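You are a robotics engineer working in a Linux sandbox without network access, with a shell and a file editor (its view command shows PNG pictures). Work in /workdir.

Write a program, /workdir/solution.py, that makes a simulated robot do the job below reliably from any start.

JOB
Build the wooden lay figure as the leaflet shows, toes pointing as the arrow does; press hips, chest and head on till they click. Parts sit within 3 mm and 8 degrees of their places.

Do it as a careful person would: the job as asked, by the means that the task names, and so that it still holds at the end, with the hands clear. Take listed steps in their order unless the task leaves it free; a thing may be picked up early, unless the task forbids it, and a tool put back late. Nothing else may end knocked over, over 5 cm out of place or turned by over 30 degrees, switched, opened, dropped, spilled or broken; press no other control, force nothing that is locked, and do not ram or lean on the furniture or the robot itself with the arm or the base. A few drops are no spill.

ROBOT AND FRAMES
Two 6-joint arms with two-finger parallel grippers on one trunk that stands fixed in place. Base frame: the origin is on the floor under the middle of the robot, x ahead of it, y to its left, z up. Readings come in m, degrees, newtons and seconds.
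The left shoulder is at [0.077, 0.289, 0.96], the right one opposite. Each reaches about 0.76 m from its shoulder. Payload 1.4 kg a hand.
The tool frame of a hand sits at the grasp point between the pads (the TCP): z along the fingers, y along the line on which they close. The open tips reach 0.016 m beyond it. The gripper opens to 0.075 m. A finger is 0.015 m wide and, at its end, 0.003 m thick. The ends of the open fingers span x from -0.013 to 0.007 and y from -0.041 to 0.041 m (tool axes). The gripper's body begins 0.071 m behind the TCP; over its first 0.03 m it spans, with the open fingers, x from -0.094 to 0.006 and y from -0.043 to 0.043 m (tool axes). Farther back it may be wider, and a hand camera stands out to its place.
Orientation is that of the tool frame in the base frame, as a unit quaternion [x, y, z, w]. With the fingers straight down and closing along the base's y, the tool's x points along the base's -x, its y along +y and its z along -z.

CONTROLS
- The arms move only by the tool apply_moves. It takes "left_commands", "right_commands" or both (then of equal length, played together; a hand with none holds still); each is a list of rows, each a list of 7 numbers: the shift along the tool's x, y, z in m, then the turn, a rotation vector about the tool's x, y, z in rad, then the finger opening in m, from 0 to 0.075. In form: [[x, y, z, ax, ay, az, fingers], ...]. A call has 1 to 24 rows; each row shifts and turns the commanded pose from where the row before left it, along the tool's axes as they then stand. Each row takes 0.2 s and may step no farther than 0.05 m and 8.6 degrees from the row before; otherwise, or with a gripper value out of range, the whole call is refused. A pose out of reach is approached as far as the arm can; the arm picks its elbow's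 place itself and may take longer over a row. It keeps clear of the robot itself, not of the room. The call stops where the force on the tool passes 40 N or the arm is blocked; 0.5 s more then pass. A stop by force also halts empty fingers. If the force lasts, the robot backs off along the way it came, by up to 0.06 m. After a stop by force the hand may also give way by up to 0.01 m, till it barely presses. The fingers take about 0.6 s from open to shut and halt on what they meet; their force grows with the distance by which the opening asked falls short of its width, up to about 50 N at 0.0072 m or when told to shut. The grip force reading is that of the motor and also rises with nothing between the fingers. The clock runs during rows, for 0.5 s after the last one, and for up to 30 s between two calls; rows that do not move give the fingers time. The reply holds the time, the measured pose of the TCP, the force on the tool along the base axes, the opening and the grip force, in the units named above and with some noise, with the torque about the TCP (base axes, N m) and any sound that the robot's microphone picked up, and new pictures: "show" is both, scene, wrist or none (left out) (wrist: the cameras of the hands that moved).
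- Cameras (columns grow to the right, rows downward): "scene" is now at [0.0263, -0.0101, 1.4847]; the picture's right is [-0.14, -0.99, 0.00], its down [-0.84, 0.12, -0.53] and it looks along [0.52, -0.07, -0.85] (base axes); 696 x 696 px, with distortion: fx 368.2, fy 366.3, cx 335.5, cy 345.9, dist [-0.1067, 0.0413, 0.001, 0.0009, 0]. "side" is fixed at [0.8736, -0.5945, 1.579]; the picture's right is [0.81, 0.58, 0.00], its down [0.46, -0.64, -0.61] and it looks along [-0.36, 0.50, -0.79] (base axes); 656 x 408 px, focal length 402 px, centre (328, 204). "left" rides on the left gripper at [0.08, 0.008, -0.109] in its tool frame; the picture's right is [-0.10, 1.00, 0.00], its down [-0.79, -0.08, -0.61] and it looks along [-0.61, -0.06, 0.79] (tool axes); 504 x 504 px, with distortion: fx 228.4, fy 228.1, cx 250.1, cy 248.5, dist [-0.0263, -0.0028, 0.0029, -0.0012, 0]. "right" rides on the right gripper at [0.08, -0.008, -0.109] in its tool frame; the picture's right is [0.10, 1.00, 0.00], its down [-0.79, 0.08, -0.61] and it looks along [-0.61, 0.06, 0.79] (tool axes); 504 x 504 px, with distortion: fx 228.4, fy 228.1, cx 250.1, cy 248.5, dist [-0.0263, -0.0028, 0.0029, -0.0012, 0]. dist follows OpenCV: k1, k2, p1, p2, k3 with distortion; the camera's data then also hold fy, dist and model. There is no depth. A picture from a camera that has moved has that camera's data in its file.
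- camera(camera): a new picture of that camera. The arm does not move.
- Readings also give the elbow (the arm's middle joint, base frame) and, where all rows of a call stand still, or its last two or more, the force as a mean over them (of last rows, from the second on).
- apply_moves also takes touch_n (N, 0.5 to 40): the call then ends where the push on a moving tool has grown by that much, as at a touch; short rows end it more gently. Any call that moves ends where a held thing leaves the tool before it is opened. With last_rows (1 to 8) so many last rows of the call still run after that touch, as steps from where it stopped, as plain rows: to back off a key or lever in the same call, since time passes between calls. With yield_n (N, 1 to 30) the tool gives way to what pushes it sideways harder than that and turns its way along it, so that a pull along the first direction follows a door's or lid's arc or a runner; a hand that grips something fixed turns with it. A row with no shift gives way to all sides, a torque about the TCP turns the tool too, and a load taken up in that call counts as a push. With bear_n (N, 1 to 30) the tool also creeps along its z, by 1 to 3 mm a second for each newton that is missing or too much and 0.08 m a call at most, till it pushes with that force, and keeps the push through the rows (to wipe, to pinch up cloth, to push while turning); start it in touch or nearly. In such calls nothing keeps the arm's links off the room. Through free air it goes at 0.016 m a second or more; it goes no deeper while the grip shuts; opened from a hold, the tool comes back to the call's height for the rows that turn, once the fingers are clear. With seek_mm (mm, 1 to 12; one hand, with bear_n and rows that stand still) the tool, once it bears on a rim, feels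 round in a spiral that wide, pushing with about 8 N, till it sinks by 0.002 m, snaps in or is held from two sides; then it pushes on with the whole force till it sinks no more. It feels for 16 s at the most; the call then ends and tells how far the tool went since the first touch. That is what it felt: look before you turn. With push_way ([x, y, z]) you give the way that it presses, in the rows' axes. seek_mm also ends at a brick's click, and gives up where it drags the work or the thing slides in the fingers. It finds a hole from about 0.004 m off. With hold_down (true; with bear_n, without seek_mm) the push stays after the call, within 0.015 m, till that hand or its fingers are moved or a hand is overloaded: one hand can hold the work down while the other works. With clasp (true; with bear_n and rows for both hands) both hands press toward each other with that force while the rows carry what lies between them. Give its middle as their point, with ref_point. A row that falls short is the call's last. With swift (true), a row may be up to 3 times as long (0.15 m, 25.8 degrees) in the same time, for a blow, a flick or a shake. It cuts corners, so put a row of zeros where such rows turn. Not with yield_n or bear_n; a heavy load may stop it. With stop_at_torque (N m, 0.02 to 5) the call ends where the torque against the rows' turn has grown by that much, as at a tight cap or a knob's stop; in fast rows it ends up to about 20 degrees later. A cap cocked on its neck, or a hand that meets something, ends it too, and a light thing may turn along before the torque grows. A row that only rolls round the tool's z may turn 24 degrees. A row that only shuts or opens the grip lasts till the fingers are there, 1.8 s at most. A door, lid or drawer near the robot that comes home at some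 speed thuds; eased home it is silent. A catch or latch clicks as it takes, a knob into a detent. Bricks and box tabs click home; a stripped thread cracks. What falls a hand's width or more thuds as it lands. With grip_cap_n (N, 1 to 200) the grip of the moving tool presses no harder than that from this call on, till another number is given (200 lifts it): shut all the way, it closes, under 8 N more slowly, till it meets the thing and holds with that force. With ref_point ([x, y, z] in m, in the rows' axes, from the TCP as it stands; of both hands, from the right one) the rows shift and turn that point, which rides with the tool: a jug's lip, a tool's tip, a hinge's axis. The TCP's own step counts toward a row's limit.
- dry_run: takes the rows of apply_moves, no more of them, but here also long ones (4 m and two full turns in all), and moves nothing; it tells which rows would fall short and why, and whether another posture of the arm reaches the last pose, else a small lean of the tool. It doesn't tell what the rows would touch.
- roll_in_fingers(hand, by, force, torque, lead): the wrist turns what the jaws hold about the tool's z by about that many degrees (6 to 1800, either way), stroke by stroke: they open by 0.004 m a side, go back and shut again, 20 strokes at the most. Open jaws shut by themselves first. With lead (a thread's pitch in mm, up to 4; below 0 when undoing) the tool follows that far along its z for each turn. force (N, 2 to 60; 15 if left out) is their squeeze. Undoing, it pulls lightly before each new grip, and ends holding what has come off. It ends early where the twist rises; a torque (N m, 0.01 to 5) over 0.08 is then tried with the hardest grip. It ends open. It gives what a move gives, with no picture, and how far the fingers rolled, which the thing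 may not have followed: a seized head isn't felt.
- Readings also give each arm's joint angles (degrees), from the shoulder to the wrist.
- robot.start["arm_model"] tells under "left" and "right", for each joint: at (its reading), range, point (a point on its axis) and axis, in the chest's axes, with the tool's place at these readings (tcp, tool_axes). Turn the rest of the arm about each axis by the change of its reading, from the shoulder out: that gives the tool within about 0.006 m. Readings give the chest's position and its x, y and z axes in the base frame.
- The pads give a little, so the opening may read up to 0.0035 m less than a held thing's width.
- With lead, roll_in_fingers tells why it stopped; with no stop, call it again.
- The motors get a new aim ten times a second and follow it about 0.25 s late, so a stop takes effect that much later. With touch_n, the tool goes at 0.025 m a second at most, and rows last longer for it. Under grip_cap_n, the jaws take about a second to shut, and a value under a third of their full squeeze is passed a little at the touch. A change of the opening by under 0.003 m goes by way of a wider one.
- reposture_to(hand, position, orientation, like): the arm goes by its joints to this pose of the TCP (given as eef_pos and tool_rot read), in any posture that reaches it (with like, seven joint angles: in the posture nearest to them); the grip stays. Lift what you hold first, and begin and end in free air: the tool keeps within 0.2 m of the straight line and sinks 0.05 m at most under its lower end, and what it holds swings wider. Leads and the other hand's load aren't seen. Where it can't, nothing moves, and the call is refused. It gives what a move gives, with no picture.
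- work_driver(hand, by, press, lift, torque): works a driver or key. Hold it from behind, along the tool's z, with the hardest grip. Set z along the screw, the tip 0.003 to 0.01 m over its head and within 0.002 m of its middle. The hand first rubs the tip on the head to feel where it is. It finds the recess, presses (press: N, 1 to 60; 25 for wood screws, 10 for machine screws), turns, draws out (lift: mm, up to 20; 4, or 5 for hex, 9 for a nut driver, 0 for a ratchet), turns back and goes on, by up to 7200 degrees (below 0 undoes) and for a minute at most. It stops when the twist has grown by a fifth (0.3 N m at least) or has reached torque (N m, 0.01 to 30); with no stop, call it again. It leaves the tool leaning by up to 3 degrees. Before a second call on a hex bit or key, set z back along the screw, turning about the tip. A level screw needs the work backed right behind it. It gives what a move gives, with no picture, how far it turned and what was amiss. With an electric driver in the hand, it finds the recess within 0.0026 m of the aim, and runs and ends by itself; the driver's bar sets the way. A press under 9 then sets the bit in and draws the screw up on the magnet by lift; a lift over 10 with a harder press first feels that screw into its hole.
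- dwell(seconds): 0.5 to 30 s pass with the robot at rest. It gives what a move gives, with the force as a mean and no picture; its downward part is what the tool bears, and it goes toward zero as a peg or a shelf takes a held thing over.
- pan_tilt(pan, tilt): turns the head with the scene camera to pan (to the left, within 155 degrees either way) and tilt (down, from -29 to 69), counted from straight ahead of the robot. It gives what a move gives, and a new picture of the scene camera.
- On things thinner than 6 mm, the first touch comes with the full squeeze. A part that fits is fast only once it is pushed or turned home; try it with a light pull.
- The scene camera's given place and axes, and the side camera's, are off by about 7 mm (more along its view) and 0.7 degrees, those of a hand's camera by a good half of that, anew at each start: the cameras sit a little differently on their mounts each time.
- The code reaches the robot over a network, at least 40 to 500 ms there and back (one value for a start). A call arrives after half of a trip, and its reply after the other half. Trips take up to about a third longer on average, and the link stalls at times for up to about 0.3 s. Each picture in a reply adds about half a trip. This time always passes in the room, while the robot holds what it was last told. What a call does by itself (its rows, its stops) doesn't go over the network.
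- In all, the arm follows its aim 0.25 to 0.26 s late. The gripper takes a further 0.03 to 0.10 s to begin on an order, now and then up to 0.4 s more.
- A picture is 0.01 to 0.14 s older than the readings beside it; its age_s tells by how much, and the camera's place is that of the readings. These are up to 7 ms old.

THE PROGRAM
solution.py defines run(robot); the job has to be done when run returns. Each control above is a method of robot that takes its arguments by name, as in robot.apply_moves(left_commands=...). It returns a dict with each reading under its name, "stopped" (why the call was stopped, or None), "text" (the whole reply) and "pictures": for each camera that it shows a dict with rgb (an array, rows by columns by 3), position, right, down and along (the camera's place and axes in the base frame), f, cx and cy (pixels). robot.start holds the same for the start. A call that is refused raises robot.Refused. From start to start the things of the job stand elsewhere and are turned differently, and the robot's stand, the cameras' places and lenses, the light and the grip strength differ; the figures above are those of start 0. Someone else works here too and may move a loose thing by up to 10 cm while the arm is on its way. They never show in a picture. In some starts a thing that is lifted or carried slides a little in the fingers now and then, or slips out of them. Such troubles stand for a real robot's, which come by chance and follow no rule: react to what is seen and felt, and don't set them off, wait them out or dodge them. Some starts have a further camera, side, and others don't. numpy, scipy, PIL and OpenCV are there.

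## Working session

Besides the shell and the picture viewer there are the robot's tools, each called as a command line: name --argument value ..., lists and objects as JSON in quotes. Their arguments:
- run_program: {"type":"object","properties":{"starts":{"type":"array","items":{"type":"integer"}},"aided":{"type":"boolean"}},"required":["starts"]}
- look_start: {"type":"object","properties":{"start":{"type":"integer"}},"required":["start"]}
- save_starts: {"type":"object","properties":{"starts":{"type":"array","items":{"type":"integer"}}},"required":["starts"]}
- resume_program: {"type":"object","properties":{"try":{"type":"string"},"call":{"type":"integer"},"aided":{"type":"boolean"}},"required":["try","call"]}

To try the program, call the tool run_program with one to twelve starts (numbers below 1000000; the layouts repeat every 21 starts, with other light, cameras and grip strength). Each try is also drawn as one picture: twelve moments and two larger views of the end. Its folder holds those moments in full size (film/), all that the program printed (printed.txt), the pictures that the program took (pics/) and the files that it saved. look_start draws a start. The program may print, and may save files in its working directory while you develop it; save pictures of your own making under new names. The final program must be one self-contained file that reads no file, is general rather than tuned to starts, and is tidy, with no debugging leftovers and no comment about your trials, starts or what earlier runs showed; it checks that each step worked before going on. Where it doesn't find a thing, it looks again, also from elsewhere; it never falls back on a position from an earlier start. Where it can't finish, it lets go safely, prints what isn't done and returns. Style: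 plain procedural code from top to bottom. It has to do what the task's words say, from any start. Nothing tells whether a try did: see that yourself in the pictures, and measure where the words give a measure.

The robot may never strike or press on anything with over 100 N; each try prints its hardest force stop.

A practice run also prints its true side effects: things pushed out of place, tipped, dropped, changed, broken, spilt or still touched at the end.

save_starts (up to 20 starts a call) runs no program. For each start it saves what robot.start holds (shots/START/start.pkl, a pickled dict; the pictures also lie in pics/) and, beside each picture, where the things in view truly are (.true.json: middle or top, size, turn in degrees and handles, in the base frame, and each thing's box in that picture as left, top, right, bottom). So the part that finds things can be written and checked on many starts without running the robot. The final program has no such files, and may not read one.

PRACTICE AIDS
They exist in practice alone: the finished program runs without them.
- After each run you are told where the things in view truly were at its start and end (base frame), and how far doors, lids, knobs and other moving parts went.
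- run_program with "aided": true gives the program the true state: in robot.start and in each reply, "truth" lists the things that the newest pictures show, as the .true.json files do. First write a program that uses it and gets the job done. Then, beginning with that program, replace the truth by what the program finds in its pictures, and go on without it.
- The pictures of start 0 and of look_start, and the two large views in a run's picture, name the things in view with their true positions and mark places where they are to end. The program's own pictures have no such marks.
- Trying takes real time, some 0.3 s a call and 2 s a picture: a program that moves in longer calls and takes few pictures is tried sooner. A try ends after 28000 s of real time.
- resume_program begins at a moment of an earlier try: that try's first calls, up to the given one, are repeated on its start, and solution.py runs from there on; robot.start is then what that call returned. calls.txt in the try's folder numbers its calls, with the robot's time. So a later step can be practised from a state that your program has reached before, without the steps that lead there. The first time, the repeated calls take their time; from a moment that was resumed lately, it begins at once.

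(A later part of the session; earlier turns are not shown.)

run_program --starts '[64,65,66,67,68,69,70,72,73,78,79,80]'

```text
start 64: the program ran to its end; ended at 2679 s after 1095 calls; force stops 0; side effects: none; picture: runs/037_start64/film.png
truly, at the start (base frame, m): figure stand middle [0.575, -0.018, 0.82], turned -118.0 degrees; waist ball middle [0.43, -0.415, 0.746], turned -123.0 degrees; wooden foot middle [0.364, 0.337, 0.745], turned 2.0 degrees; wooden shin middle [0.574, 0.261, 0.763], turned -66.0 degrees; knee ball middle [0.566, 0.458, 0.738], turned -22.0 degrees; wooden thigh middle [0.566, 0.326, 0.766], turned -45.0 degrees; wooden upper arm middle [0.548, 0.119, 0.76], turned -164.0 degrees; wooden forearm middle [0.549, -0.16, 0.756], turned -51.0 degrees; wooden hand middle [0.357, -0.266, 0.753], turned -50.0 degrees; wooden foot middle [0.474, 0.161, 0.745], turned 123.0 degrees; wooden shin middle [0.379, 0.281, 0.763], turned 111.0 degrees; knee ball middle [0.446, 0.052, 0.746], turned -21.0 degrees; wooden thigh middle [0.609, 0.177, 0.766], turned -75.0 degrees; wooden upper arm middle [0.724, -0.326, 0.76], turned 118.0 degrees; wooden forearm middle [0.35, -0.112, 0.756], turned 35.0 degrees; wooden hand middle [0.672, -0.486, 0.745], turned -120.0 degrees
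truly, at the end (base frame, m): figure stand middle [0.419, 0.004, 0.82], turned -91.0 degrees; waist ball middle [0.419, 0.004, 0.926], turned -68.0 degrees; wooden foot middle [0.41, -0.015, 0.765], turned -90.0 degrees; wooden shin middle [0.419, 0.022, 0.796], turned -100.0 degrees; knee ball middle [0.419, -0.014, 0.828], turned -37.0 degrees; wooden thigh middle [0.419, 0.022, 0.862], turned -94.0 degrees; wooden upper arm middle [0.419, 0.051, 1.002], turned 175.0 degrees; wooden forearm middle [0.419, -0.062, 1.036], turned -47.0 degrees; wooden hand middle [0.419, -0.077, 1.064], turned 88.0 degrees; wooden foot middle [0.41, 0.021, 0.765], turned -91.0 degrees; wooden shin middle [0.418, -0.014, 0.796], turned 96.0 degrees; knee ball middle [0.42, 0.022, 0.828], turned 3.0 degrees; wooden thigh middle [0.419, -0.014, 0.862], turned -158.0 degrees; wooden upper arm middle [0.419, -0.044, 1.002], turned 135.0 degrees; wooden forearm middle [0.419, 0.069, 1.035], turned 135.0 degrees; wooden hand middle [0.42, 0.084, 1.064], turned -89.0 degrees
Setback: the stand is not where it should be
Setback: the foot jams on its rod
Setback: the fingers do not get to the knee
Setback: the fingers do not get to the knee
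Setback: the forearm jams on its rod
The figure is built.

start 65: the program ran to its end; ended at 2573 s after 1044 calls; force stops 0; side effects: none; picture: runs/037_start65/film.png
truly, at the start (base frame, m): figure stand middle [0.514, 0.059, 0.82], turned 91.0 degrees; waist ball middle [0.436, -0.445, 0.746], turned -164.0 degrees; wooden foot middle [0.394, 0.12, 0.745], turned -19.0 degrees; wooden shin middle [0.56, -0.12, 0.763], turned 167.0 degrees; knee ball middle [0.647, 0.019, 0.746], turned -37.0 degrees; wooden thigh middle [0.451, 0.374, 0.766], turned -96.0 degrees; wooden upper arm middle [0.42, 0.041, 0.76], turned -8.0 degrees; wooden forearm middle [0.424, -0.232, 0.756], turned 115.0 degrees; wooden hand middle [0.49, -0.268, 0.753], turned -87.0 degrees; wooden foot middle [0.562, 0.405, 0.738], turned 52.0 degrees; wooden shin middle [0.369, -0.087, 0.763], turned -92.0 degrees; knee ball middle [0.633, 0.186, 0.746], turned -139.0 degrees; wooden thigh middle [0.5, 0.346, 0.766], turned -166.0 degrees; wooden upper arm middle [0.549, -0.359, 0.76], turned 122.0 degrees; wooden forearm middle [0.592, -0.389, 0.756], turned -147.0 degrees; wooden hand middle [0.508, -0.348, 0.753], turned -103.0 degrees
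truly, at the end (base frame, m): figure stand middle [0.428, 0.012, 0.82], turned 88.0 degrees; waist ball middle [0.427, 0.012, 0.926], turned -99.0 degrees; wooden foot middle [0.437, 0.03, 0.765], turned 89.0 degrees; wooden shin middle [0.427, -0.006, 0.796], turned -174.0 degrees; knee ball middle [0.427, -0.007, 0.828], turned -39.0 degrees; wooden thigh middle [0.427, -0.006, 0.862], turned 171.0 degrees; wooden upper arm middle [0.429, 0.059, 1.002], turned 37.0 degrees; wooden forearm middle [0.429, 0.077, 1.036], turned 83.0 degrees; wooden hand middle [0.429, 0.092, 1.064], turned -99.0 degrees; wooden foot middle [0.437, -0.007, 0.765], turned 89.0 degrees; wooden shin middle [0.428, 0.029, 0.796], turned -70.0 degrees; knee ball middle [0.428, 0.03, 0.828], turned -169.0 degrees; wooden thigh middle [0.427, 0.03, 0.862], turned 157.0 degrees; wooden upper arm middle [0.426, -0.035, 1.002], turned 151.0 degrees; wooden forearm middle [0.426, -0.053, 1.036], turned -135.0 degrees; wooden hand middle [0.425, -0.068, 1.064], turned -91.0 degrees
Setback: the forearm jams on its rod
The figure is built.

start 66: the program ran to its end; ended at 1759 s after 776 calls; force stops 0; side effects: none; picture: runs/037_start66/film.png
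truly, at the start (base frame, m): figure stand middle [0.382, 0.083, 0.82], turned 122.0 degrees; waist ball middle [0.471, -0.385, 0.737], turned -104.0 degrees; wooden foot middle [0.414, 0.261, 0.745], turned 38.0 degrees; wooden shin middle [0.342, 0.338, 0.763], turned 146.0 degrees; knee ball middle [0.515, 0.175, 0.746], turned -32.0 degrees; wooden thigh middle [0.332, 0.434, 0.766], turned -179.0 degrees; wooden upper arm middle [0.477, -0.272, 0.76], turned 81.0 degrees; wooden forearm middle [0.608, 0.072, 0.756], turned 152.0 degrees; wooden hand middle [0.401, -0.193, 0.753], turned -153.0 degrees; wooden foot middle [0.385, -0.048, 0.745], turned -98.0 degrees; wooden shin middle [0.643, 0.026, 0.763], turned -112.0 degrees; knee ball middle [0.618, 0.193, 0.746], turned -89.0 degrees; wooden thigh middle [0.55, 0.41, 0.766], turned 49.0 degrees; wooden upper arm middle [0.324, -0.214, 0.76], turned -150.0 degrees; wooden forearm middle [0.581, 0.025, 0.756], turned -139.0 degrees; wooden hand middle [0.589, -0.323, 0.753], turned -57.0 degrees
truly, at the end (base frame, m): figure stand middle [0.429, -0.001, 0.82], turned 91.0 degrees; waist ball middle [0.429, -0.001, 0.926], turned 0.0 degrees; wooden foot middle [0.437, 0.017, 0.765], turned 90.0 degrees; wooden shin middle [0.429, -0.019, 0.796], turned 83.0 degrees; knee ball middle [0.429, 0.017, 0.828], turned -108.0 degrees; wooden thigh middle [0.429, 0.017, 0.862], turned 69.0 degrees; wooden upper arm middle [0.431, -0.048, 1.002], turned 106.0 degrees; wooden forearm middle [0.427, 0.064, 1.035], turned 174.0 degrees; wooden hand middle [0.427, 0.079, 1.064], turned 97.0 degrees; wooden foot middle [0.438, -0.019, 0.765], turned 92.0 degrees; wooden shin middle [0.429, 0.017, 0.796], turned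 -144.0 degrees; knee ball middle [0.43, -0.019, 0.828], turned -35.0 degrees; wooden thigh middle [0.43, -0.019, 0.862], turned -58.0 degrees; wooden upper arm middle [0.428, 0.046, 1.002], turned -74.0 degrees; wooden forearm middle [0.431, -0.066, 1.036], turned 165.0 degrees; wooden hand middle [0.432, -0.081, 1.064], turned 89.0 degrees
Setback: the foot is held too awkwardly
Setback: the waist is not where it should be
Setback: the forearm jams on its rod
The figure is built.

start 67: the program ran to its end; ended at 2049 s after 824 calls; force stops 0; side effects: none; picture: runs/037_start67/film.png
truly, at the start (base frame, m): figure stand middle [0.459, 0.073, 0.82], turned 74.0 degrees; waist ball middle [0.411, -0.097, 0.746], turned 137.0 degrees; wooden foot middle [0.537, 0.434, 0.745], turned -142.0 degrees; wooden shin middle [0.563, 0.289, 0.763], turned -63.0 degrees; knee ball middle [0.629, 0.289, 0.746], turned -112.0 degrees; wooden thigh middle [0.451, 0.247, 0.766], turned -4.0 degrees; wooden upper arm middle [0.504, -0.277, 0.76], turned 117.0 degrees; wooden forearm middle [0.474, -0.096, 0.756], turned 98.0 degrees; wooden hand middle [0.406, -0.266, 0.753], turned -75.0 degrees; wooden foot middle [0.35, 0.1, 0.745], turned -159.0 degrees; wooden shin middle [0.426, 0.431, 0.763], turned 138.0 degrees; knee ball middle [0.589, 0.112, 0.746], turned 59.0 degrees; wooden thigh middle [0.596, 0.156, 0.766], turned -170.0 degrees; wooden upper arm middle [0.539, -0.458, 0.751], turned -54.0 degrees; wooden forearm middle [0.411, -0.37, 0.756], turned 164.0 degrees; wooden hand middle [0.367, -0.233, 0.753], turned -165.0 degrees
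truly, at the end (base frame, m): figure stand middle [0.426, 0.01, 0.82], turned 84.0 degrees; waist ball middle [0.426, 0.01, 0.926], turned 142.0 degrees; wooden foot middle [0.436, 0.026, 0.765], turned 83.0 degrees; wooden shin middle [0.428, 0.028, 0.796], turned -101.0 degrees; knee ball middle [0.428, 0.028, 0.828], turned -163.0 degrees; wooden thigh middle [0.424, -0.008, 0.862], turned -44.0 degrees; wooden upper arm middle [0.431, 0.056, 1.002], turned 165.0 degrees; wooden forearm middle [0.433, 0.075, 1.036], turned 122.0 degrees; wooden hand middle [0.417, -0.07, 1.064], turned 88.0 degrees; wooden foot middle [0.433, -0.01, 0.765], turned 82.0 degrees; wooden shin middle [0.424, -0.009, 0.796], turned 172.0 degrees; knee ball middle [0.424, -0.009, 0.828], turned 89.0 degrees; wooden thigh middle [0.428, 0.028, 0.862], turned 164.0 degrees; wooden upper arm middle [0.421, -0.037, 1.002], turned -1.0 degrees; wooden forearm middle [0.419, -0.055, 1.036], turned 172.0 degrees; wooden hand middle [0.435, 0.089, 1.064], turned -92.0 degrees
Setback: the shin jams on its rod
Setback: the chest slipped out of the fingers
The figure is built.

start 68: the program ran to its end; ended at 2140 s after 800 calls; force stops 0; side effects: none; picture: runs/037_start68/film.png
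truly, at the start (base frame, m): figure stand middle [0.485, 0.029, 0.82], turned -90.0 degrees; waist ball middle [0.532, -0.351, 0.746], turned 179.0 degrees; wooden foot middle [0.543, 0.254, 0.745], turned -79.0 degrees; wooden shin middle [0.578, 0.314, 0.763], turned 178.0 degrees; knee ball middle [0.38, 0.015, 0.746], turned -175.0 degrees; wooden thigh middle [0.414, 0.421, 0.766], turned 19.0 degrees; wooden upper arm middle [0.419, 0.12, 0.76], turned 82.0 degrees; wooden forearm middle [0.528, 0.127, 0.756], turned 102.0 degrees; wooden hand middle [0.321, -0.36, 0.753], turned 163.0 degrees; wooden foot middle [0.325, 0.112, 0.745], turned -27.0 degrees; wooden shin middle [0.572, 0.081, 0.763], turned -75.0 degrees; knee ball middle [0.52, 0.423, 0.746], turned 94.0 degrees; wooden thigh middle [0.584, 0.163, 0.766], turned -25.0 degrees; wooden upper arm middle [0.499, -0.271, 0.76], turned 131.0 degrees; wooden forearm middle [0.597, -0.009, 0.756], turned -7.0 degrees; wooden hand middle [0.647, -0.426, 0.745], turned -82.0 degrees
truly, at the end (base frame, m): figure stand middle [0.412, 0.013, 0.82], turned -89.0 degrees; waist ball middle [0.413, 0.013, 0.926], turned -109.0 degrees; wooden foot middle [0.404, 0.031, 0.765], turned -88.0 degrees; wooden shin middle [0.413, 0.031, 0.796], turned 145.0 degrees; knee ball middle [0.412, -0.004, 0.828], turned -172.0 degrees; wooden thigh middle [0.412, 0.031, 0.862], turned -42.0 degrees; wooden upper arm middle [0.412, 0.06, 1.002], turned 94.0 degrees; wooden forearm middle [0.412, 0.078, 1.036], turned 86.0 degrees; wooden hand middle [0.413, -0.068, 1.064], turned 88.0 degrees; wooden foot middle [0.403, -0.006, 0.765], turned -86.0 degrees; wooden shin middle [0.413, -0.005, 0.796], turned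 -82.0 degrees; knee ball middle [0.412, 0.032, 0.828], turned 16.0 degrees; wooden thigh middle [0.413, -0.005, 0.862], turned -113.0 degrees; wooden upper arm middle [0.413, -0.034, 1.002], turned 142.0 degrees; wooden forearm middle [0.413, -0.052, 1.036], turned -35.0 degrees; wooden hand middle [0.412, 0.094, 1.064], turned -85.0 degrees
The figure is built.

start 69: the program ran to its end; ended at 2271 s after 940 calls; force stops 0; side effects: none; picture: runs/037_start69/film.png
truly, at the start (base frame, m): figure stand middle [0.558, -0.068, 0.82], turned 162.0 degrees; waist ball middle [0.647, -0.532, 0.746], turned -32.0 degrees; wooden foot middle [0.385, -0.038, 0.745], turned 140.0 degrees; wooden shin middle [0.385, -0.22, 0.763], turned -125.0 degrees; knee ball middle [0.419, 0.228, 0.746], turned -2.0 degrees; wooden thigh middle [0.517, 0.077, 0.766], turned -39.0 degrees; wooden upper arm middle [0.401, -0.139, 0.76], turned -21.0 degrees; wooden forearm middle [0.498, -0.456, 0.756], turned -111.0 degrees; wooden hand middle [0.441, -0.54, 0.753], turned 59.0 degrees; wooden foot middle [0.398, 0.146, 0.745], turned -155.0 degrees; wooden shin middle [0.566, 0.068, 0.763], turned 169.0 degrees; knee ball middle [0.363, 0.099, 0.746], turned -110.0 degrees; wooden thigh middle [0.445, 0.273, 0.766], turned -54.0 degrees; wooden upper arm middle [0.446, -0.586, 0.751], turned 173.0 degrees; wooden forearm middle [0.677, -0.474, 0.756], turned -54.0 degrees; wooden hand middle [0.634, -0.256, 0.753], turned 158.0 degrees
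truly, at the end (base frame, m): figure stand middle [0.409, 0.002, 0.82], turned 90.0 degrees; waist ball middle [0.409, 0.002, 0.926], turned 7.0 degrees; wooden foot middle [0.417, 0.02, 0.765], turned 89.0 degrees; wooden shin middle [0.409, -0.016, 0.796], turned -53.0 degrees; knee ball middle [0.409, 0.02, 0.828], turned -52.0 degrees; wooden thigh middle [0.409, -0.016, 0.862], turned -82.0 degrees; wooden upper arm middle [0.41, 0.049, 1.002], turned -29.0 degrees; wooden forearm middle [0.41, 0.067, 1.036], turned -47.0 degrees; wooden hand middle [0.411, 0.082, 1.064], turned 92.0 degrees; wooden foot middle [0.418, -0.016, 0.765], turned 90.0 degrees; wooden shin middle [0.409, 0.02, 0.796], turned 149.0 degrees; knee ball middle [0.409, -0.016, 0.828], turned -102.0 degrees; wooden thigh middle [0.409, 0.02, 0.862], turned -113.0 degrees; wooden upper arm middle [0.408, -0.045, 1.002], turned -153.0 degrees; wooden forearm middle [0.408, -0.063, 1.036], turned 2.0 degrees; wooden hand middle [0.407, -0.078, 1.064], turned -95.0 degrees
Setback: the foot is not where it should be
Setback: the foot jams on its rod
Setback: the foot jams on its rod
The figure is built.

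start 70: the program ran to its end; ended at 1730 s after 761 calls; force stops 0; side effects: none; picture: runs/037_start70/film.png
truly, at the start (base frame, m): figure stand middle [0.507, 0.035, 0.82], turned 57.0 degrees; waist ball middle [0.332, 0.095, 0.746], turned 135.0 degrees; wooden foot middle [0.365, 0.011, 0.745], turned 136.0 degrees; wooden shin middle [0.516, 0.219, 0.763], turned 141.0 degrees; knee ball middle [0.451, 0.264, 0.746], turned 29.0 degrees; wooden thigh middle [0.589, 0.191, 0.766], turned 168.0 degrees; wooden upper arm middle [0.378, 0.072, 0.76], turned 89.0 degrees; wooden forearm middle [0.34, -0.212, 0.756], turned -135.0 degrees; wooden hand middle [0.557, -0.408, 0.745], turned -132.0 degrees; wooden foot middle [0.314, 0.327, 0.745], turned -13.0 degrees; wooden shin middle [0.57, 0.316, 0.763], turned -28.0 degrees; knee ball middle [0.491, 0.466, 0.737], turned -51.0 degrees; wooden thigh middle [0.437, 0.206, 0.766], turned -93.0 degrees; wooden upper arm middle [0.47, -0.216, 0.76], turned 94.0 degrees; wooden forearm middle [0.638, -0.298, 0.756], turned -4.0 degrees; wooden hand middle [0.533, -0.141, 0.753], turned 54.0 degrees
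truly, at the end (base frame, m): figure stand middle [0.433, -0.012, 0.82], turned 89.0 degrees; waist ball middle [0.433, -0.012, 0.926], turned 104.0 degrees; wooden foot middle [0.441, -0.03, 0.765], turned 94.0 degrees; wooden shin middle [0.433, -0.03, 0.796], turned 177.0 degrees; knee ball middle [0.433, 0.006, 0.828], turned -58.0 degrees; wooden thigh middle [0.433, 0.006, 0.862], turned 137.0 degrees; wooden upper arm middle [0.432, -0.059, 1.002], turned 23.0 degrees; wooden forearm middle [0.434, 0.053, 1.036], turned -97.0 degrees; wooden hand middle [0.434, 0.069, 1.064], turned -87.0 degrees; wooden foot middle [0.442, 0.006, 0.765], turned 90.0 degrees; wooden shin middle [0.433, 0.006, 0.796], turned -68.0 degrees; knee ball middle [0.433, -0.03, 0.828], turned -64.0 degrees; wooden thigh middle [0.433, -0.03, 0.862], turned -107.0 degrees; wooden upper arm middle [0.434, 0.035, 1.002], turned 156.0 degrees; wooden forearm middle [0.432, -0.077, 1.036], turned -16.0 degrees; wooden hand middle [0.431, -0.092, 1.064], turned 91.0 degrees
Setback: the shin jams on its rod
Setback: the knee jams on its rod
The figure is built.

start 72: the program ran to its end; ended at 2633 s after 933 calls; force stops 0; side effects: none; picture: runs/037_start72/film.png
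truly, at the start (base frame, m): figure stand middle [0.499, 0.048, 0.82], turned -172.0 degrees; waist ball middle [0.326, -0.368, 0.746], turned -107.0 degrees; wooden foot middle [0.348, -0.017, 0.745], turned 179.0 degrees; wooden shin middle [0.56, 0.196, 0.763], turned 52.0 degrees; knee ball middle [0.378, 0.195, 0.746], turned 43.0 degrees; wooden thigh middle [0.543, 0.336, 0.766], turned -105.0 degrees; wooden upper arm middle [0.365, 0.081, 0.76], turned -66.0 degrees; wooden forearm middle [0.446, -0.328, 0.756], turned -170.0 degrees; wooden hand middle [0.47, -0.447, 0.745], turned -160.0 degrees; wooden foot middle [0.333, 0.314, 0.745], turned -51.0 degrees; wooden shin middle [0.507, 0.148, 0.763], turned -111.0 degrees; knee ball middle [0.551, 0.413, 0.746], turned -5.0 degrees; wooden thigh middle [0.595, 0.296, 0.766], turned 106.0 degrees; wooden upper arm middle [0.537, -0.167, 0.76], turned 28.0 degrees; wooden forearm middle [0.355, -0.122, 0.756], turned -143.0 degrees; wooden hand middle [0.633, -0.092, 0.753], turned 81.0 degrees
truly, at the end (base frame, m): figure stand middle [0.412, 0.008, 0.82], turned 93.0 degrees; waist ball middle [0.412, 0.009, 0.926], turned 0.0 degrees; wooden foot middle [0.422, -0.01, 0.765], turned 93.0 degrees; wooden shin middle [0.413, -0.01, 0.796], turned 86.0 degrees; knee ball middle [0.413, -0.01, 0.828], turned 22.0 degrees; wooden thigh middle [0.411, 0.026, 0.862], turned -148.0 degrees; wooden upper arm middle [0.408, 0.055, 1.002], turned 11.0 degrees; wooden forearm middle [0.418, -0.057, 1.036], turned -137.0 degrees; wooden hand middle [0.419, -0.072, 1.064], turned -89.0 degrees; wooden foot middle [0.42, 0.026, 0.765], turned 94.0 degrees; wooden shin middle [0.411, 0.026, 0.796], turned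 -145.0 degrees; knee ball middle [0.411, 0.026, 0.828], turned -100.0 degrees; wooden thigh middle [0.413, -0.01, 0.862], turned 41.0 degrees; wooden upper arm middle [0.416, -0.039, 1.002], turned 45.0 degrees; wooden forearm middle [0.406, 0.073, 1.036], turned -133.0 degrees; wooden hand middle [0.404, 0.088, 1.064], turned 97.0 degrees
Setback: the fingers do not get to the foot
Setback: the foot jams on its rod
Setback: the knee jams on its rod
Setback: the forearm jams on its rod
The figure is built.

start 73: the program ran to its end; ended at 2254 s after 999 calls; force stops 0; side effects: none; picture: runs/037_start73/film.png
truly, at the start (base frame, m): figure stand middle [0.419, -0.057, 0.82], turned -133.0 degrees; waist ball middle [0.408, -0.51, 0.74], turned 68.0 degrees; wooden foot middle [0.579, -0.049, 0.745], turned -50.0 degrees; wooden shin middle [0.611, -0.114, 0.763], turned -31.0 degrees; knee ball middle [0.497, 0.119, 0.746], turned 149.0 degrees; wooden thigh middle [0.439, 0.199, 0.766], turned -127.0 degrees; wooden upper arm middle [0.502, 0.068, 0.76], turned -170.0 degrees; wooden forearm middle [0.497, -0.344, 0.756], turned -162.0 degrees; wooden hand middle [0.63, -0.212, 0.753], turned -144.0 degrees; wooden foot middle [0.555, 0.027, 0.745], turned -163.0 degrees; wooden shin middle [0.618, 0.212, 0.763], turned -95.0 degrees; knee ball middle [0.506, 0.325, 0.746], turned 180.0 degrees; wooden thigh middle [0.542, 0.194, 0.766], turned 162.0 degrees; wooden upper arm middle [0.627, -0.176, 0.76], turned 119.0 degrees; wooden forearm middle [0.381, -0.46, 0.756], turned -3.0 degrees; wooden hand middle [0.476, -0.507, 0.745], turned -153.0 degrees
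truly, at the end (base frame, m): figure stand middle [0.412, -0.004, 0.82], turned -89.0 degrees; waist ball middle [0.412, -0.004, 0.926], turned -160.0 degrees; wooden foot middle [0.402, -0.022, 0.765], turned -89.0 degrees; wooden shin middle [0.412, -0.021, 0.796], turned -3.0 degrees; knee ball middle [0.411, 0.015, 0.828], turned 144.0 degrees; wooden thigh middle [0.412, -0.022, 0.862], turned -140.0 degrees; wooden upper arm middle [0.411, 0.044, 1.002], turned 178.0 degrees; wooden forearm middle [0.412, -0.069, 1.036], turned -152.0 degrees; wooden hand middle [0.412, -0.084, 1.064], turned -87.0 degrees; wooden foot middle [0.403, 0.014, 0.765], turned -89.0 degrees; wooden shin middle [0.411, 0.014, 0.796], turned -100.0 degrees; knee ball middle [0.412, -0.021, 0.828], turned 120.0 degrees; wooden thigh middle [0.411, 0.015, 0.862], turned 132.0 degrees; wooden upper arm middle [0.412, -0.051, 1.002], turned 160.0 degrees; wooden forearm middle [0.411, 0.062, 1.036], turned 79.0 degrees; wooden hand middle [0.411, 0.077, 1.064], turned -88.0 degrees
Setback: the foot jams on its rod
Setback: the knee jams on its rod
Setback: the fingers do not get to the knee
Setback: the fingers do not get to the knee
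Setback: the waist is held too awkwardly
Setback: the upper arm jams on its rod
Setback: the upper arm jams on its rod
The figure is built.

start 78: the program ran to its end; ended at 2856 s after 1296 calls; force stops 0; side effects: none; picture: runs/037_start78/film.png
truly, at the start (base frame, m): figure stand middle [0.594, -0.015, 0.82], turned -91.0 degrees; waist ball middle [0.562, -0.406, 0.746], turned -110.0 degrees; wooden foot middle [0.595, 0.192, 0.745], turned 150.0 degrees; wooden shin middle [0.492, 0.404, 0.763], turned -52.0 degrees; knee ball middle [0.472, 0.036, 0.746], turned 164.0 degrees; wooden thigh middle [0.425, 0.185, 0.766], turned -155.0 degrees; wooden upper arm middle [0.694, -0.393, 0.76], turned -81.0 degrees; wooden forearm middle [0.584, -0.159, 0.756], turned 127.0 degrees; wooden hand middle [0.468, -0.403, 0.753], turned -117.0 degrees; wooden foot middle [0.437, 0.388, 0.745], turned -23.0 degrees; wooden shin middle [0.406, 0.028, 0.763], turned -180.0 degrees; knee ball middle [0.607, 0.073, 0.746], turned 26.0 degrees; wooden thigh middle [0.5, 0.191, 0.766], turned -98.0 degrees; wooden upper arm middle [0.399, -0.181, 0.76], turned -8.0 degrees; wooden forearm middle [0.623, -0.177, 0.756], turned 164.0 degrees; wooden hand middle [0.559, -0.098, 0.753], turned -4.0 degrees
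truly, at the end (base frame, m): figure stand middle [0.45, -0.005, 0.82], turned -84.0 degrees; waist ball middle [0.449, -0.005, 0.926], turned 28.0 degrees; wooden foot middle [0.443, -0.024, 0.765], turned -85.0 degrees; wooden shin middle [0.448, 0.012, 0.796], turned -96.0 degrees; knee ball middle [0.452, -0.023, 0.828], turned -161.0 degrees; wooden thigh middle [0.452, -0.023, 0.862], turned -164.0 degrees; wooden upper arm middle [0.454, -0.052, 1.002], turned -98.0 degrees; wooden forearm middle [0.443, 0.059, 1.036], turned 147.0 degrees; wooden hand middle [0.442, 0.074, 1.064], turned -83.0 degrees; wooden foot middle [0.439, 0.011, 0.765], turned -80.0 degrees; wooden shin middle [0.451, -0.023, 0.796], turned 172.0 degrees; knee ball middle [0.448, 0.013, 0.828], turned 75.0 degrees; wooden thigh middle [0.448, 0.013, 0.862], turned -121.0 degrees; wooden upper arm middle [0.445, 0.041, 1.002], turned 41.0 degrees; wooden forearm middle [0.456, -0.07, 1.036], turned 173.0 degrees; wooden hand middle [0.458, -0.085, 1.064], turned -88.0 degrees
Setback: the foot cannot be found
Setback: the knee slipped out of the fingers
Setback: the knee jams on its rod
Setback: the knee is held too awkwardly
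Setback: the waist did not find its rod
Setback: the fingers do not get to the waist
The figure is built.

start 79: the program ran to its end; ended at 1354 s after 506 calls; force stops 0; side effects: lf chest is still touched; picture: runs/037_start79/film.png
truly, at the start (base frame, m): figure stand middle [0.443, 0.004, 0.82], turned -34.0 degrees; waist ball middle [0.504, -0.155, 0.746], turned -30.0 degrees; wooden foot middle [0.198, 0.12, 0.745], turned 152.0 degrees; wooden shin middle [0.473, 0.2, 0.763], turned 28.0 degrees; knee ball middle [0.527, 0.125, 0.746], turned 30.0 degrees; wooden thigh middle [0.224, 0.074, 0.766], turned -70.0 degrees; wooden upper arm middle [0.622, -0.195, 0.76], turned -114.0 degrees; wooden forearm middle [0.545, -0.036, 0.756], turned 71.0 degrees; wooden hand middle [0.49, -0.196, 0.753], turned 163.0 degrees; wooden foot middle [0.378, 0.095, 0.745], turned 98.0 degrees; wooden shin middle [0.389, 0.21, 0.763], turned 44.0 degrees; knee ball middle [0.572, 0.14, 0.746], turned -157.0 degrees; wooden thigh middle [0.301, 0.025, 0.766], turned 126.0 degrees; wooden upper arm middle [0.77, -0.111, 0.76], turned -57.0 degrees; wooden forearm middle [0.631, -0.274, 0.756], turned -39.0 degrees; wooden hand middle [0.566, -0.156, 0.753], turned 101.0 degrees
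truly, at the end (base frame, m): figure stand middle [0.414, 0.001, 0.82], turned -91.0 degrees; waist ball middle [0.414, 0.001, 0.926], turned -16.0 degrees; wooden foot middle [0.405, -0.017, 0.765], turned -92.0 degrees; wooden shin middle [0.415, 0.019, 0.796], turned -23.0 degrees; knee ball middle [0.413, -0.017, 0.828], turned 22.0 degrees; wooden thigh middle [0.415, 0.019, 0.862], turned -26.0 degrees; wooden upper arm middle [0.622, -0.195, 0.76], turned -111.0 degrees; wooden forearm middle [0.545, -0.036, 0.756], turned 71.0 degrees; wooden hand middle [0.49, -0.196, 0.753], turned 163.0 degrees; wooden foot middle [0.406, 0.019, 0.765], turned -95.0 degrees; wooden shin middle [0.414, -0.017, 0.796], turned 22.0 degrees; knee ball middle [0.414, 0.019, 0.828], turned 177.0 degrees; wooden thigh middle [0.414, -0.017, 0.862], turned 111.0 degrees; wooden upper arm middle [0.77, -0.111, 0.76], turned -57.0 degrees; wooden forearm middle [0.631, -0.274, 0.756], turned -39.0 degrees; wooden hand middle [0.566, -0.156, 0.753], turned 101.0 degrees
Setback: the foot jams on its rod
Setback: the foot is held too awkwardly
Setback: the chest is held too awkwardly
Setback: there is no place to put the chest down
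Setback: there is no place to put the chest down
Setback: there is no place to put the chest down
Setback: there is no place to put the chest down
Setback: there is no place to put the chest down
Setback: there is no place to put the chest down
Setback: there is no place to put the chest down
Setback: there is no place to put the chest down
Setback: there is no place to put the chest down
Setback: there is no place to put the chest down
Not done: chest: not on; head: not on; upper arm: not on; upper arm: not on; forearm: not on; forearm: not on; hand: not on; hand: not on

start 80: the program ran to its end; ended at 2174 s after 847 calls; force stops 0; side effects: none; picture: runs/037_start80/film.png
truly, at the start (base frame, m): figure stand middle [0.513, -0.134, 0.82], turned 80.0 degrees; waist ball middle [0.426, -0.334, 0.746], turned -2.0 degrees; wooden foot middle [0.365, -0.114, 0.745], turned 58.0 degrees; wooden shin middle [0.626, -0.132, 0.763], turned -18.0 degrees; knee ball middle [0.371, 0.033, 0.746], turned -29.0 degrees; wooden thigh middle [0.566, 0.277, 0.766], turned 115.0 degrees; wooden upper arm middle [0.403, -0.045, 0.76], turned 90.0 degrees; wooden forearm middle [0.389, -0.529, 0.756], turned -127.0 degrees; wooden hand middle [0.434, -0.544, 0.753], turned 68.0 degrees; wooden foot middle [0.598, 0.03, 0.745], turned -25.0 degrees; wooden shin middle [0.645, -0.061, 0.763], turned -76.0 degrees; knee ball middle [0.404, 0.337, 0.737], turned 13.0 degrees; wooden thigh middle [0.58, 0.131, 0.766], turned -121.0 degrees; wooden upper arm middle [0.469, -0.571, 0.751], turned 54.0 degrees; wooden forearm middle [0.579, -0.375, 0.756], turned 112.0 degrees; wooden hand middle [0.436, -0.414, 0.753], turned -56.0 degrees
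truly, at the end (base frame, m): figure stand middle [0.412, -0.006, 0.82], turned 96.0 degrees; waist ball middle [0.411, -0.006, 0.926], turned 59.0 degrees; wooden foot middle [0.419, 0.013, 0.765], turned 94.0 degrees; wooden shin middle [0.414, -0.024, 0.796], turned 32.0 degrees; knee ball middle [0.414, -0.024, 0.828], turned -46.0 degrees; wooden thigh middle [0.411, 0.012, 0.862], turned 73.0 degrees; wooden upper arm middle [0.406, 0.041, 1.002], turned 103.0 degrees; wooden forearm middle [0.404, 0.059, 1.035], turned -33.0 degrees; wooden hand middle [0.423, -0.086, 1.064], turned 101.0 degrees; wooden foot middle [0.423, -0.024, 0.765], turned 94.0 degrees; wooden shin middle [0.411, 0.012, 0.796], turned -86.0 degrees; knee ball middle [0.41, 0.012, 0.828], turned -71.0 degrees; wooden thigh middle [0.414, -0.023, 0.862], turned -169.0 degrees; wooden upper arm middle [0.418, -0.053, 1.002], turned 84.0 degrees; wooden forearm middle [0.421, -0.07, 1.036], turned 116.0 degrees; wooden hand middle [0.401, 0.074, 1.064], turned -88.0 degrees
Setback: the foot jams on its rod
Setback: the foot jams on its rod
The figure is built.
```

```bash
cd /workdir; grep -n "chest" runs/037_start79/log/trace.txt | grep -v "  found\|stock" | head -30 | cut -c1-190; echo; for s in 64 65 66 67 69 70 72 73 78 79 80; do echo "== $s"; grep -B3 "^\[.*\]      *SETBACK.*jams" runs/037_start$s/log/trace.txt | grep "lower\|SETBACK" | uniq -f4 | sed 's/  */ /g; s/cpu *[0-9]*//' | cut -c1-110 | awk '/SETBACK/{if(p!="")print p " <<" $5 " " $6 " " $7; p=""; next}{p=$0}'; done; grep -c "CAUGHT.*jams" runs/034_start*/log/trace.txt; grep -h "CAUGHT" runs/037_start*/log/trace.txt | sed 's/.*CAUGHT//' | sort | uniq -c | sort -rn | head -20; grep -c "heard: pop" runs/037_start*/log/trace.txt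 | tr '\n' ' '; grep -c "] mend" runs/037_start*/log/trace.txt | tr '\n' ' '
```

```text
46:[  44    114s cpu  23]   stand@[0.442, 0.01, 0.739] lean0 hips@[0.602, -0.104, 0.739] lean0 waist@[0.508, -0.148, 0.739] lean0 chest@[0.72, 0.025, 0.739] lean0 head@[0.806, -0.197, 0.739]
354:[ 493   1311s cpu 128]   pick chest@[0.717, 0.03, 0.738] lean0 left cost 10.5 tilt 62 REST
355:[ 496   1331s cpu 128]       fit l chest 69/0.99
356:[ 499   1338s cpu 128]       fit l chest 77/0.88
360:[ 506   1354s cpu 129]       fit l chest 80/0.95 open 3.8
361:[ 506   1354s cpu 129]   put_down chest@[0.708, 0.032, 0.75] lean2 
362:[ 506   1354s cpu 129]     SETBACK the chest is held too awkwardly
363:[ 506   1354s cpu 129]   SETBACK the chest is held too awkwardly
364:[ 506   1354s cpu 129] CAUGHT the chest is held too awkwardly
366:[ 506   1354s cpu 129]   set_aside chest@[0.708, 0.032, 0.75] lean2
367:[ 506   1354s cpu 130]     SETBACK there is no place to put the chest down
368:[ 506   1354s cpu 130]   SETBACK there is no place to put the chest down
369:[ 506   1354s cpu 130] CAUGHT there is no place to put the chest down
371:[ 506   1354s cpu 130]   set_aside chest@[0.708, 0.032, 0.75] lean2
372:[ 506   1354s cpu 130]     SETBACK there is no place to put the chest down
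373:[ 506   1354s cpu 130]   SETBACK there is no place to put the chest down
374:[ 506   1354s cpu 130] CAUGHT there is no place to put the chest down
376:[ 506   1354s cpu 130]   set_aside chest@[0.708, 0.032, 0.75] lean2
377:[ 506   1354s cpu 131]     SETBACK there is no place to put the chest down
378:[ 506   1354s cpu 131]   SETBACK there is no place to put the chest down
379:[ 506   1354s cpu 131] CAUGHT there is no place to put the chest down
381:[ 506   1354s cpu 131]   set_aside chest@[0.708, 0.032, 0.75] lean2
382:[ 506   1354s cpu 132]     SETBACK there is no place to put the chest down
383:[ 506   1354s cpu 132]   SETBACK there is no place to put the chest down
384:[ 506   1354s cpu 132] CAUGHT there is no place to put the chest down
386:[ 506   1354s cpu 132]   set_aside chest@[0.708, 0.032, 0.75] lean2
387:[ 506   1354s cpu 133]     SETBACK there is no place to put the chest down
388:[ 506   1354s cpu 133]   SETBACK there is no place to put the chest down
389:[ 506   1354s cpu 133] CAUGHT there is no place to put the chest down
391:[ 506   1354s cpu 133]   set_aside chest@[0.708, 0.032, 0.75] lean2

== 64
[ 164 391s ] lower [123. 0.77 0.21 127.93] [0.5, 0.6, 0.4] <<SETBACK the foot
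[ 895 2168s ] lower [32.18 0.87 -0.13 36.24] [-0.1, 1.2, -0.1] <<SETBACK the forearm
== 65
[ 788 1924s ] lower [33.06 -0.26 0.08 36.15] [0.5, 0.6, 0.3] <<SETBACK the forearm
== 66
[ 618 1360s ] lower [26. -0.04 0.29 30.08] [-0.8, 0.4, -0.4] <<SETBACK the forearm
== 67
[ 208 506s ] lower [ 98.35 0.81 -1.33 107.24] [-1.0, 0.2, 2.9] <<SETBACK the shin
== 69
[ 129 304s ] lower [123. 0.03 -0.22 126.06] [0.8, -0.4, -0.2] <<SETBACK the foot
[ 220 517s ] lower [129.25 -0.16 -0.73 132.6 ] [0.8, 0.0, 0.0] <<SETBACK the foot
== 70
[ 210 454s ] lower [71.48 -0.69 0.53 78.98] [0.0, -0.3, 1.6] <<SETBACK the shin
[ 269 586s ] lower [ 2. -1.81 0.23 25.45] [0.1, 1.3, 10.7] <<SETBACK the knee
== 72
[ 169 480s ] lower [123. -0.29 -0.79 126.73] [0.5, -0.3, 1.8] <<SETBACK the foot
[ 321 906s ] lower [ 2. 0.17 -0.66 27.55] [-1.1, 1.2, 9.2] <<SETBACK the knee
[ 637 1746s ] lower [32.52 0.23 -0.4 35.7 ] [0.8, 0.4, 0.4] <<SETBACK the forearm
== 73
[ 143 295s ] lower [130.65 -0.13 -0.01 134.57] [0.0, -0.4, 1.3] <<SETBACK the foot
[ 283 605s ] lower [ 2. 1.56 -0.4 20.89] [-1.6, 1.6, 7.6] <<SETBACK the knee
[ 713 1565s ] lower [74.71 -0.95 -0.39 77.73] [-0.2, -1.2, 1.3] <<SETBACK the upper
[ 754 1660s ] lower [75.6 -0.32 0.16 78.92] [1.0, -1.0, 0.9] <<SETBACK the upper
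== 78
[ 429 942s ] lower [51.69 0.13 3.96 73.36] [-1.5, 2.3, 7.8] <<SETBACK the knee
== 79
[ 111 297s ] lower [130.56 0.03 0.13 134.33] [-0.6, 0.1, 0.1] <<SETBACK the foot
== 80
[ 131 337s ] lower [123. -0.73 -0.08 126.61] [-1.0, -0.8, 1.0] <<SETBACK the foot
[ 201 521s ] lower [130. -0.51 0.03 134.08] [0.5, -1.1, 1.9] <<SETBACK the foot
runs/034_start42/log/trace.txt:1
runs/034_start43/log/trace.txt:2
runs/034_start44/log/trace.txt:2
runs/034_start50/log/trace.txt:4
runs/034_start52/log/trace.txt:2
runs/034_start53/log/trace.txt:0
runs/034_start54/log/trace.txt:1
runs/034_start55/log/trace.txt:1
runs/034_start56/log/trace.txt:3
runs/034_start58/log/trace.txt:2
runs/034_start60/log/trace.txt:1
runs/034_start61/log/trace.txt:0
      8  the foot jams on its rod
      7  there is no place to put the chest down
      4  the knee jams on its rod
      4  the forearm jams on its rod
      4  the fingers do not get to the knee
      2  the upper arm jams on its rod
      2  the shin jams on its rod
      2  the foot is held too awkwardly
      1  the waist is not where it should be
      1  the waist is held too awkwardly
      1  the waist did not find its rod
      1  the stand is not where it should be
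      1  the knee slipped out of the fingers
      1  the knee is held too awkwardly
      1  the foot is not where it should be
      1  the foot cannot be found
      1  the fingers do not get to the waist
      1  the fingers do not get to the foot
      1  the chest slipped out of the fingers
      1  the chest is held too awkwardly
runs/037_start64/log/trace.txt:0 runs/037_start65/log/trace.txt:2 runs/037_start66/log/trace.txt:0 runs/037_start67/log/trace.txt:2 runs/037_start68/log/trace.txt:0 runs/037_start69/log/trace.txt:0 runs/037_start70/log/trace.txt:0 runs/037_start72/log/trace.txt:3 runs/037_start73/log/trace.txt:0 runs/037_start78/log/trace.txt:0 runs/037_start79/log/trace.txt:0 runs/037_start80/log/trace.txt:0 runs/037_start64/log/trace.txt:1 runs/037_start65/log/trace.txt:2 runs/037_start66/log/trace.txt:0 runs/037_start67/log/trace.txt:0 runs/037_start68/log/trace.txt:0 runs/037_start69/log/trace.txt:0 runs/037_start70/log/trace.txt:0 runs/037_start72/log/trace.txt:2 runs/037_start73/log/trace.txt:0 runs/037_start78/log/trace.txt:3 runs/037_start79/log/trace.txt:0 runs/037_start80/log/trace.txt:1 
```

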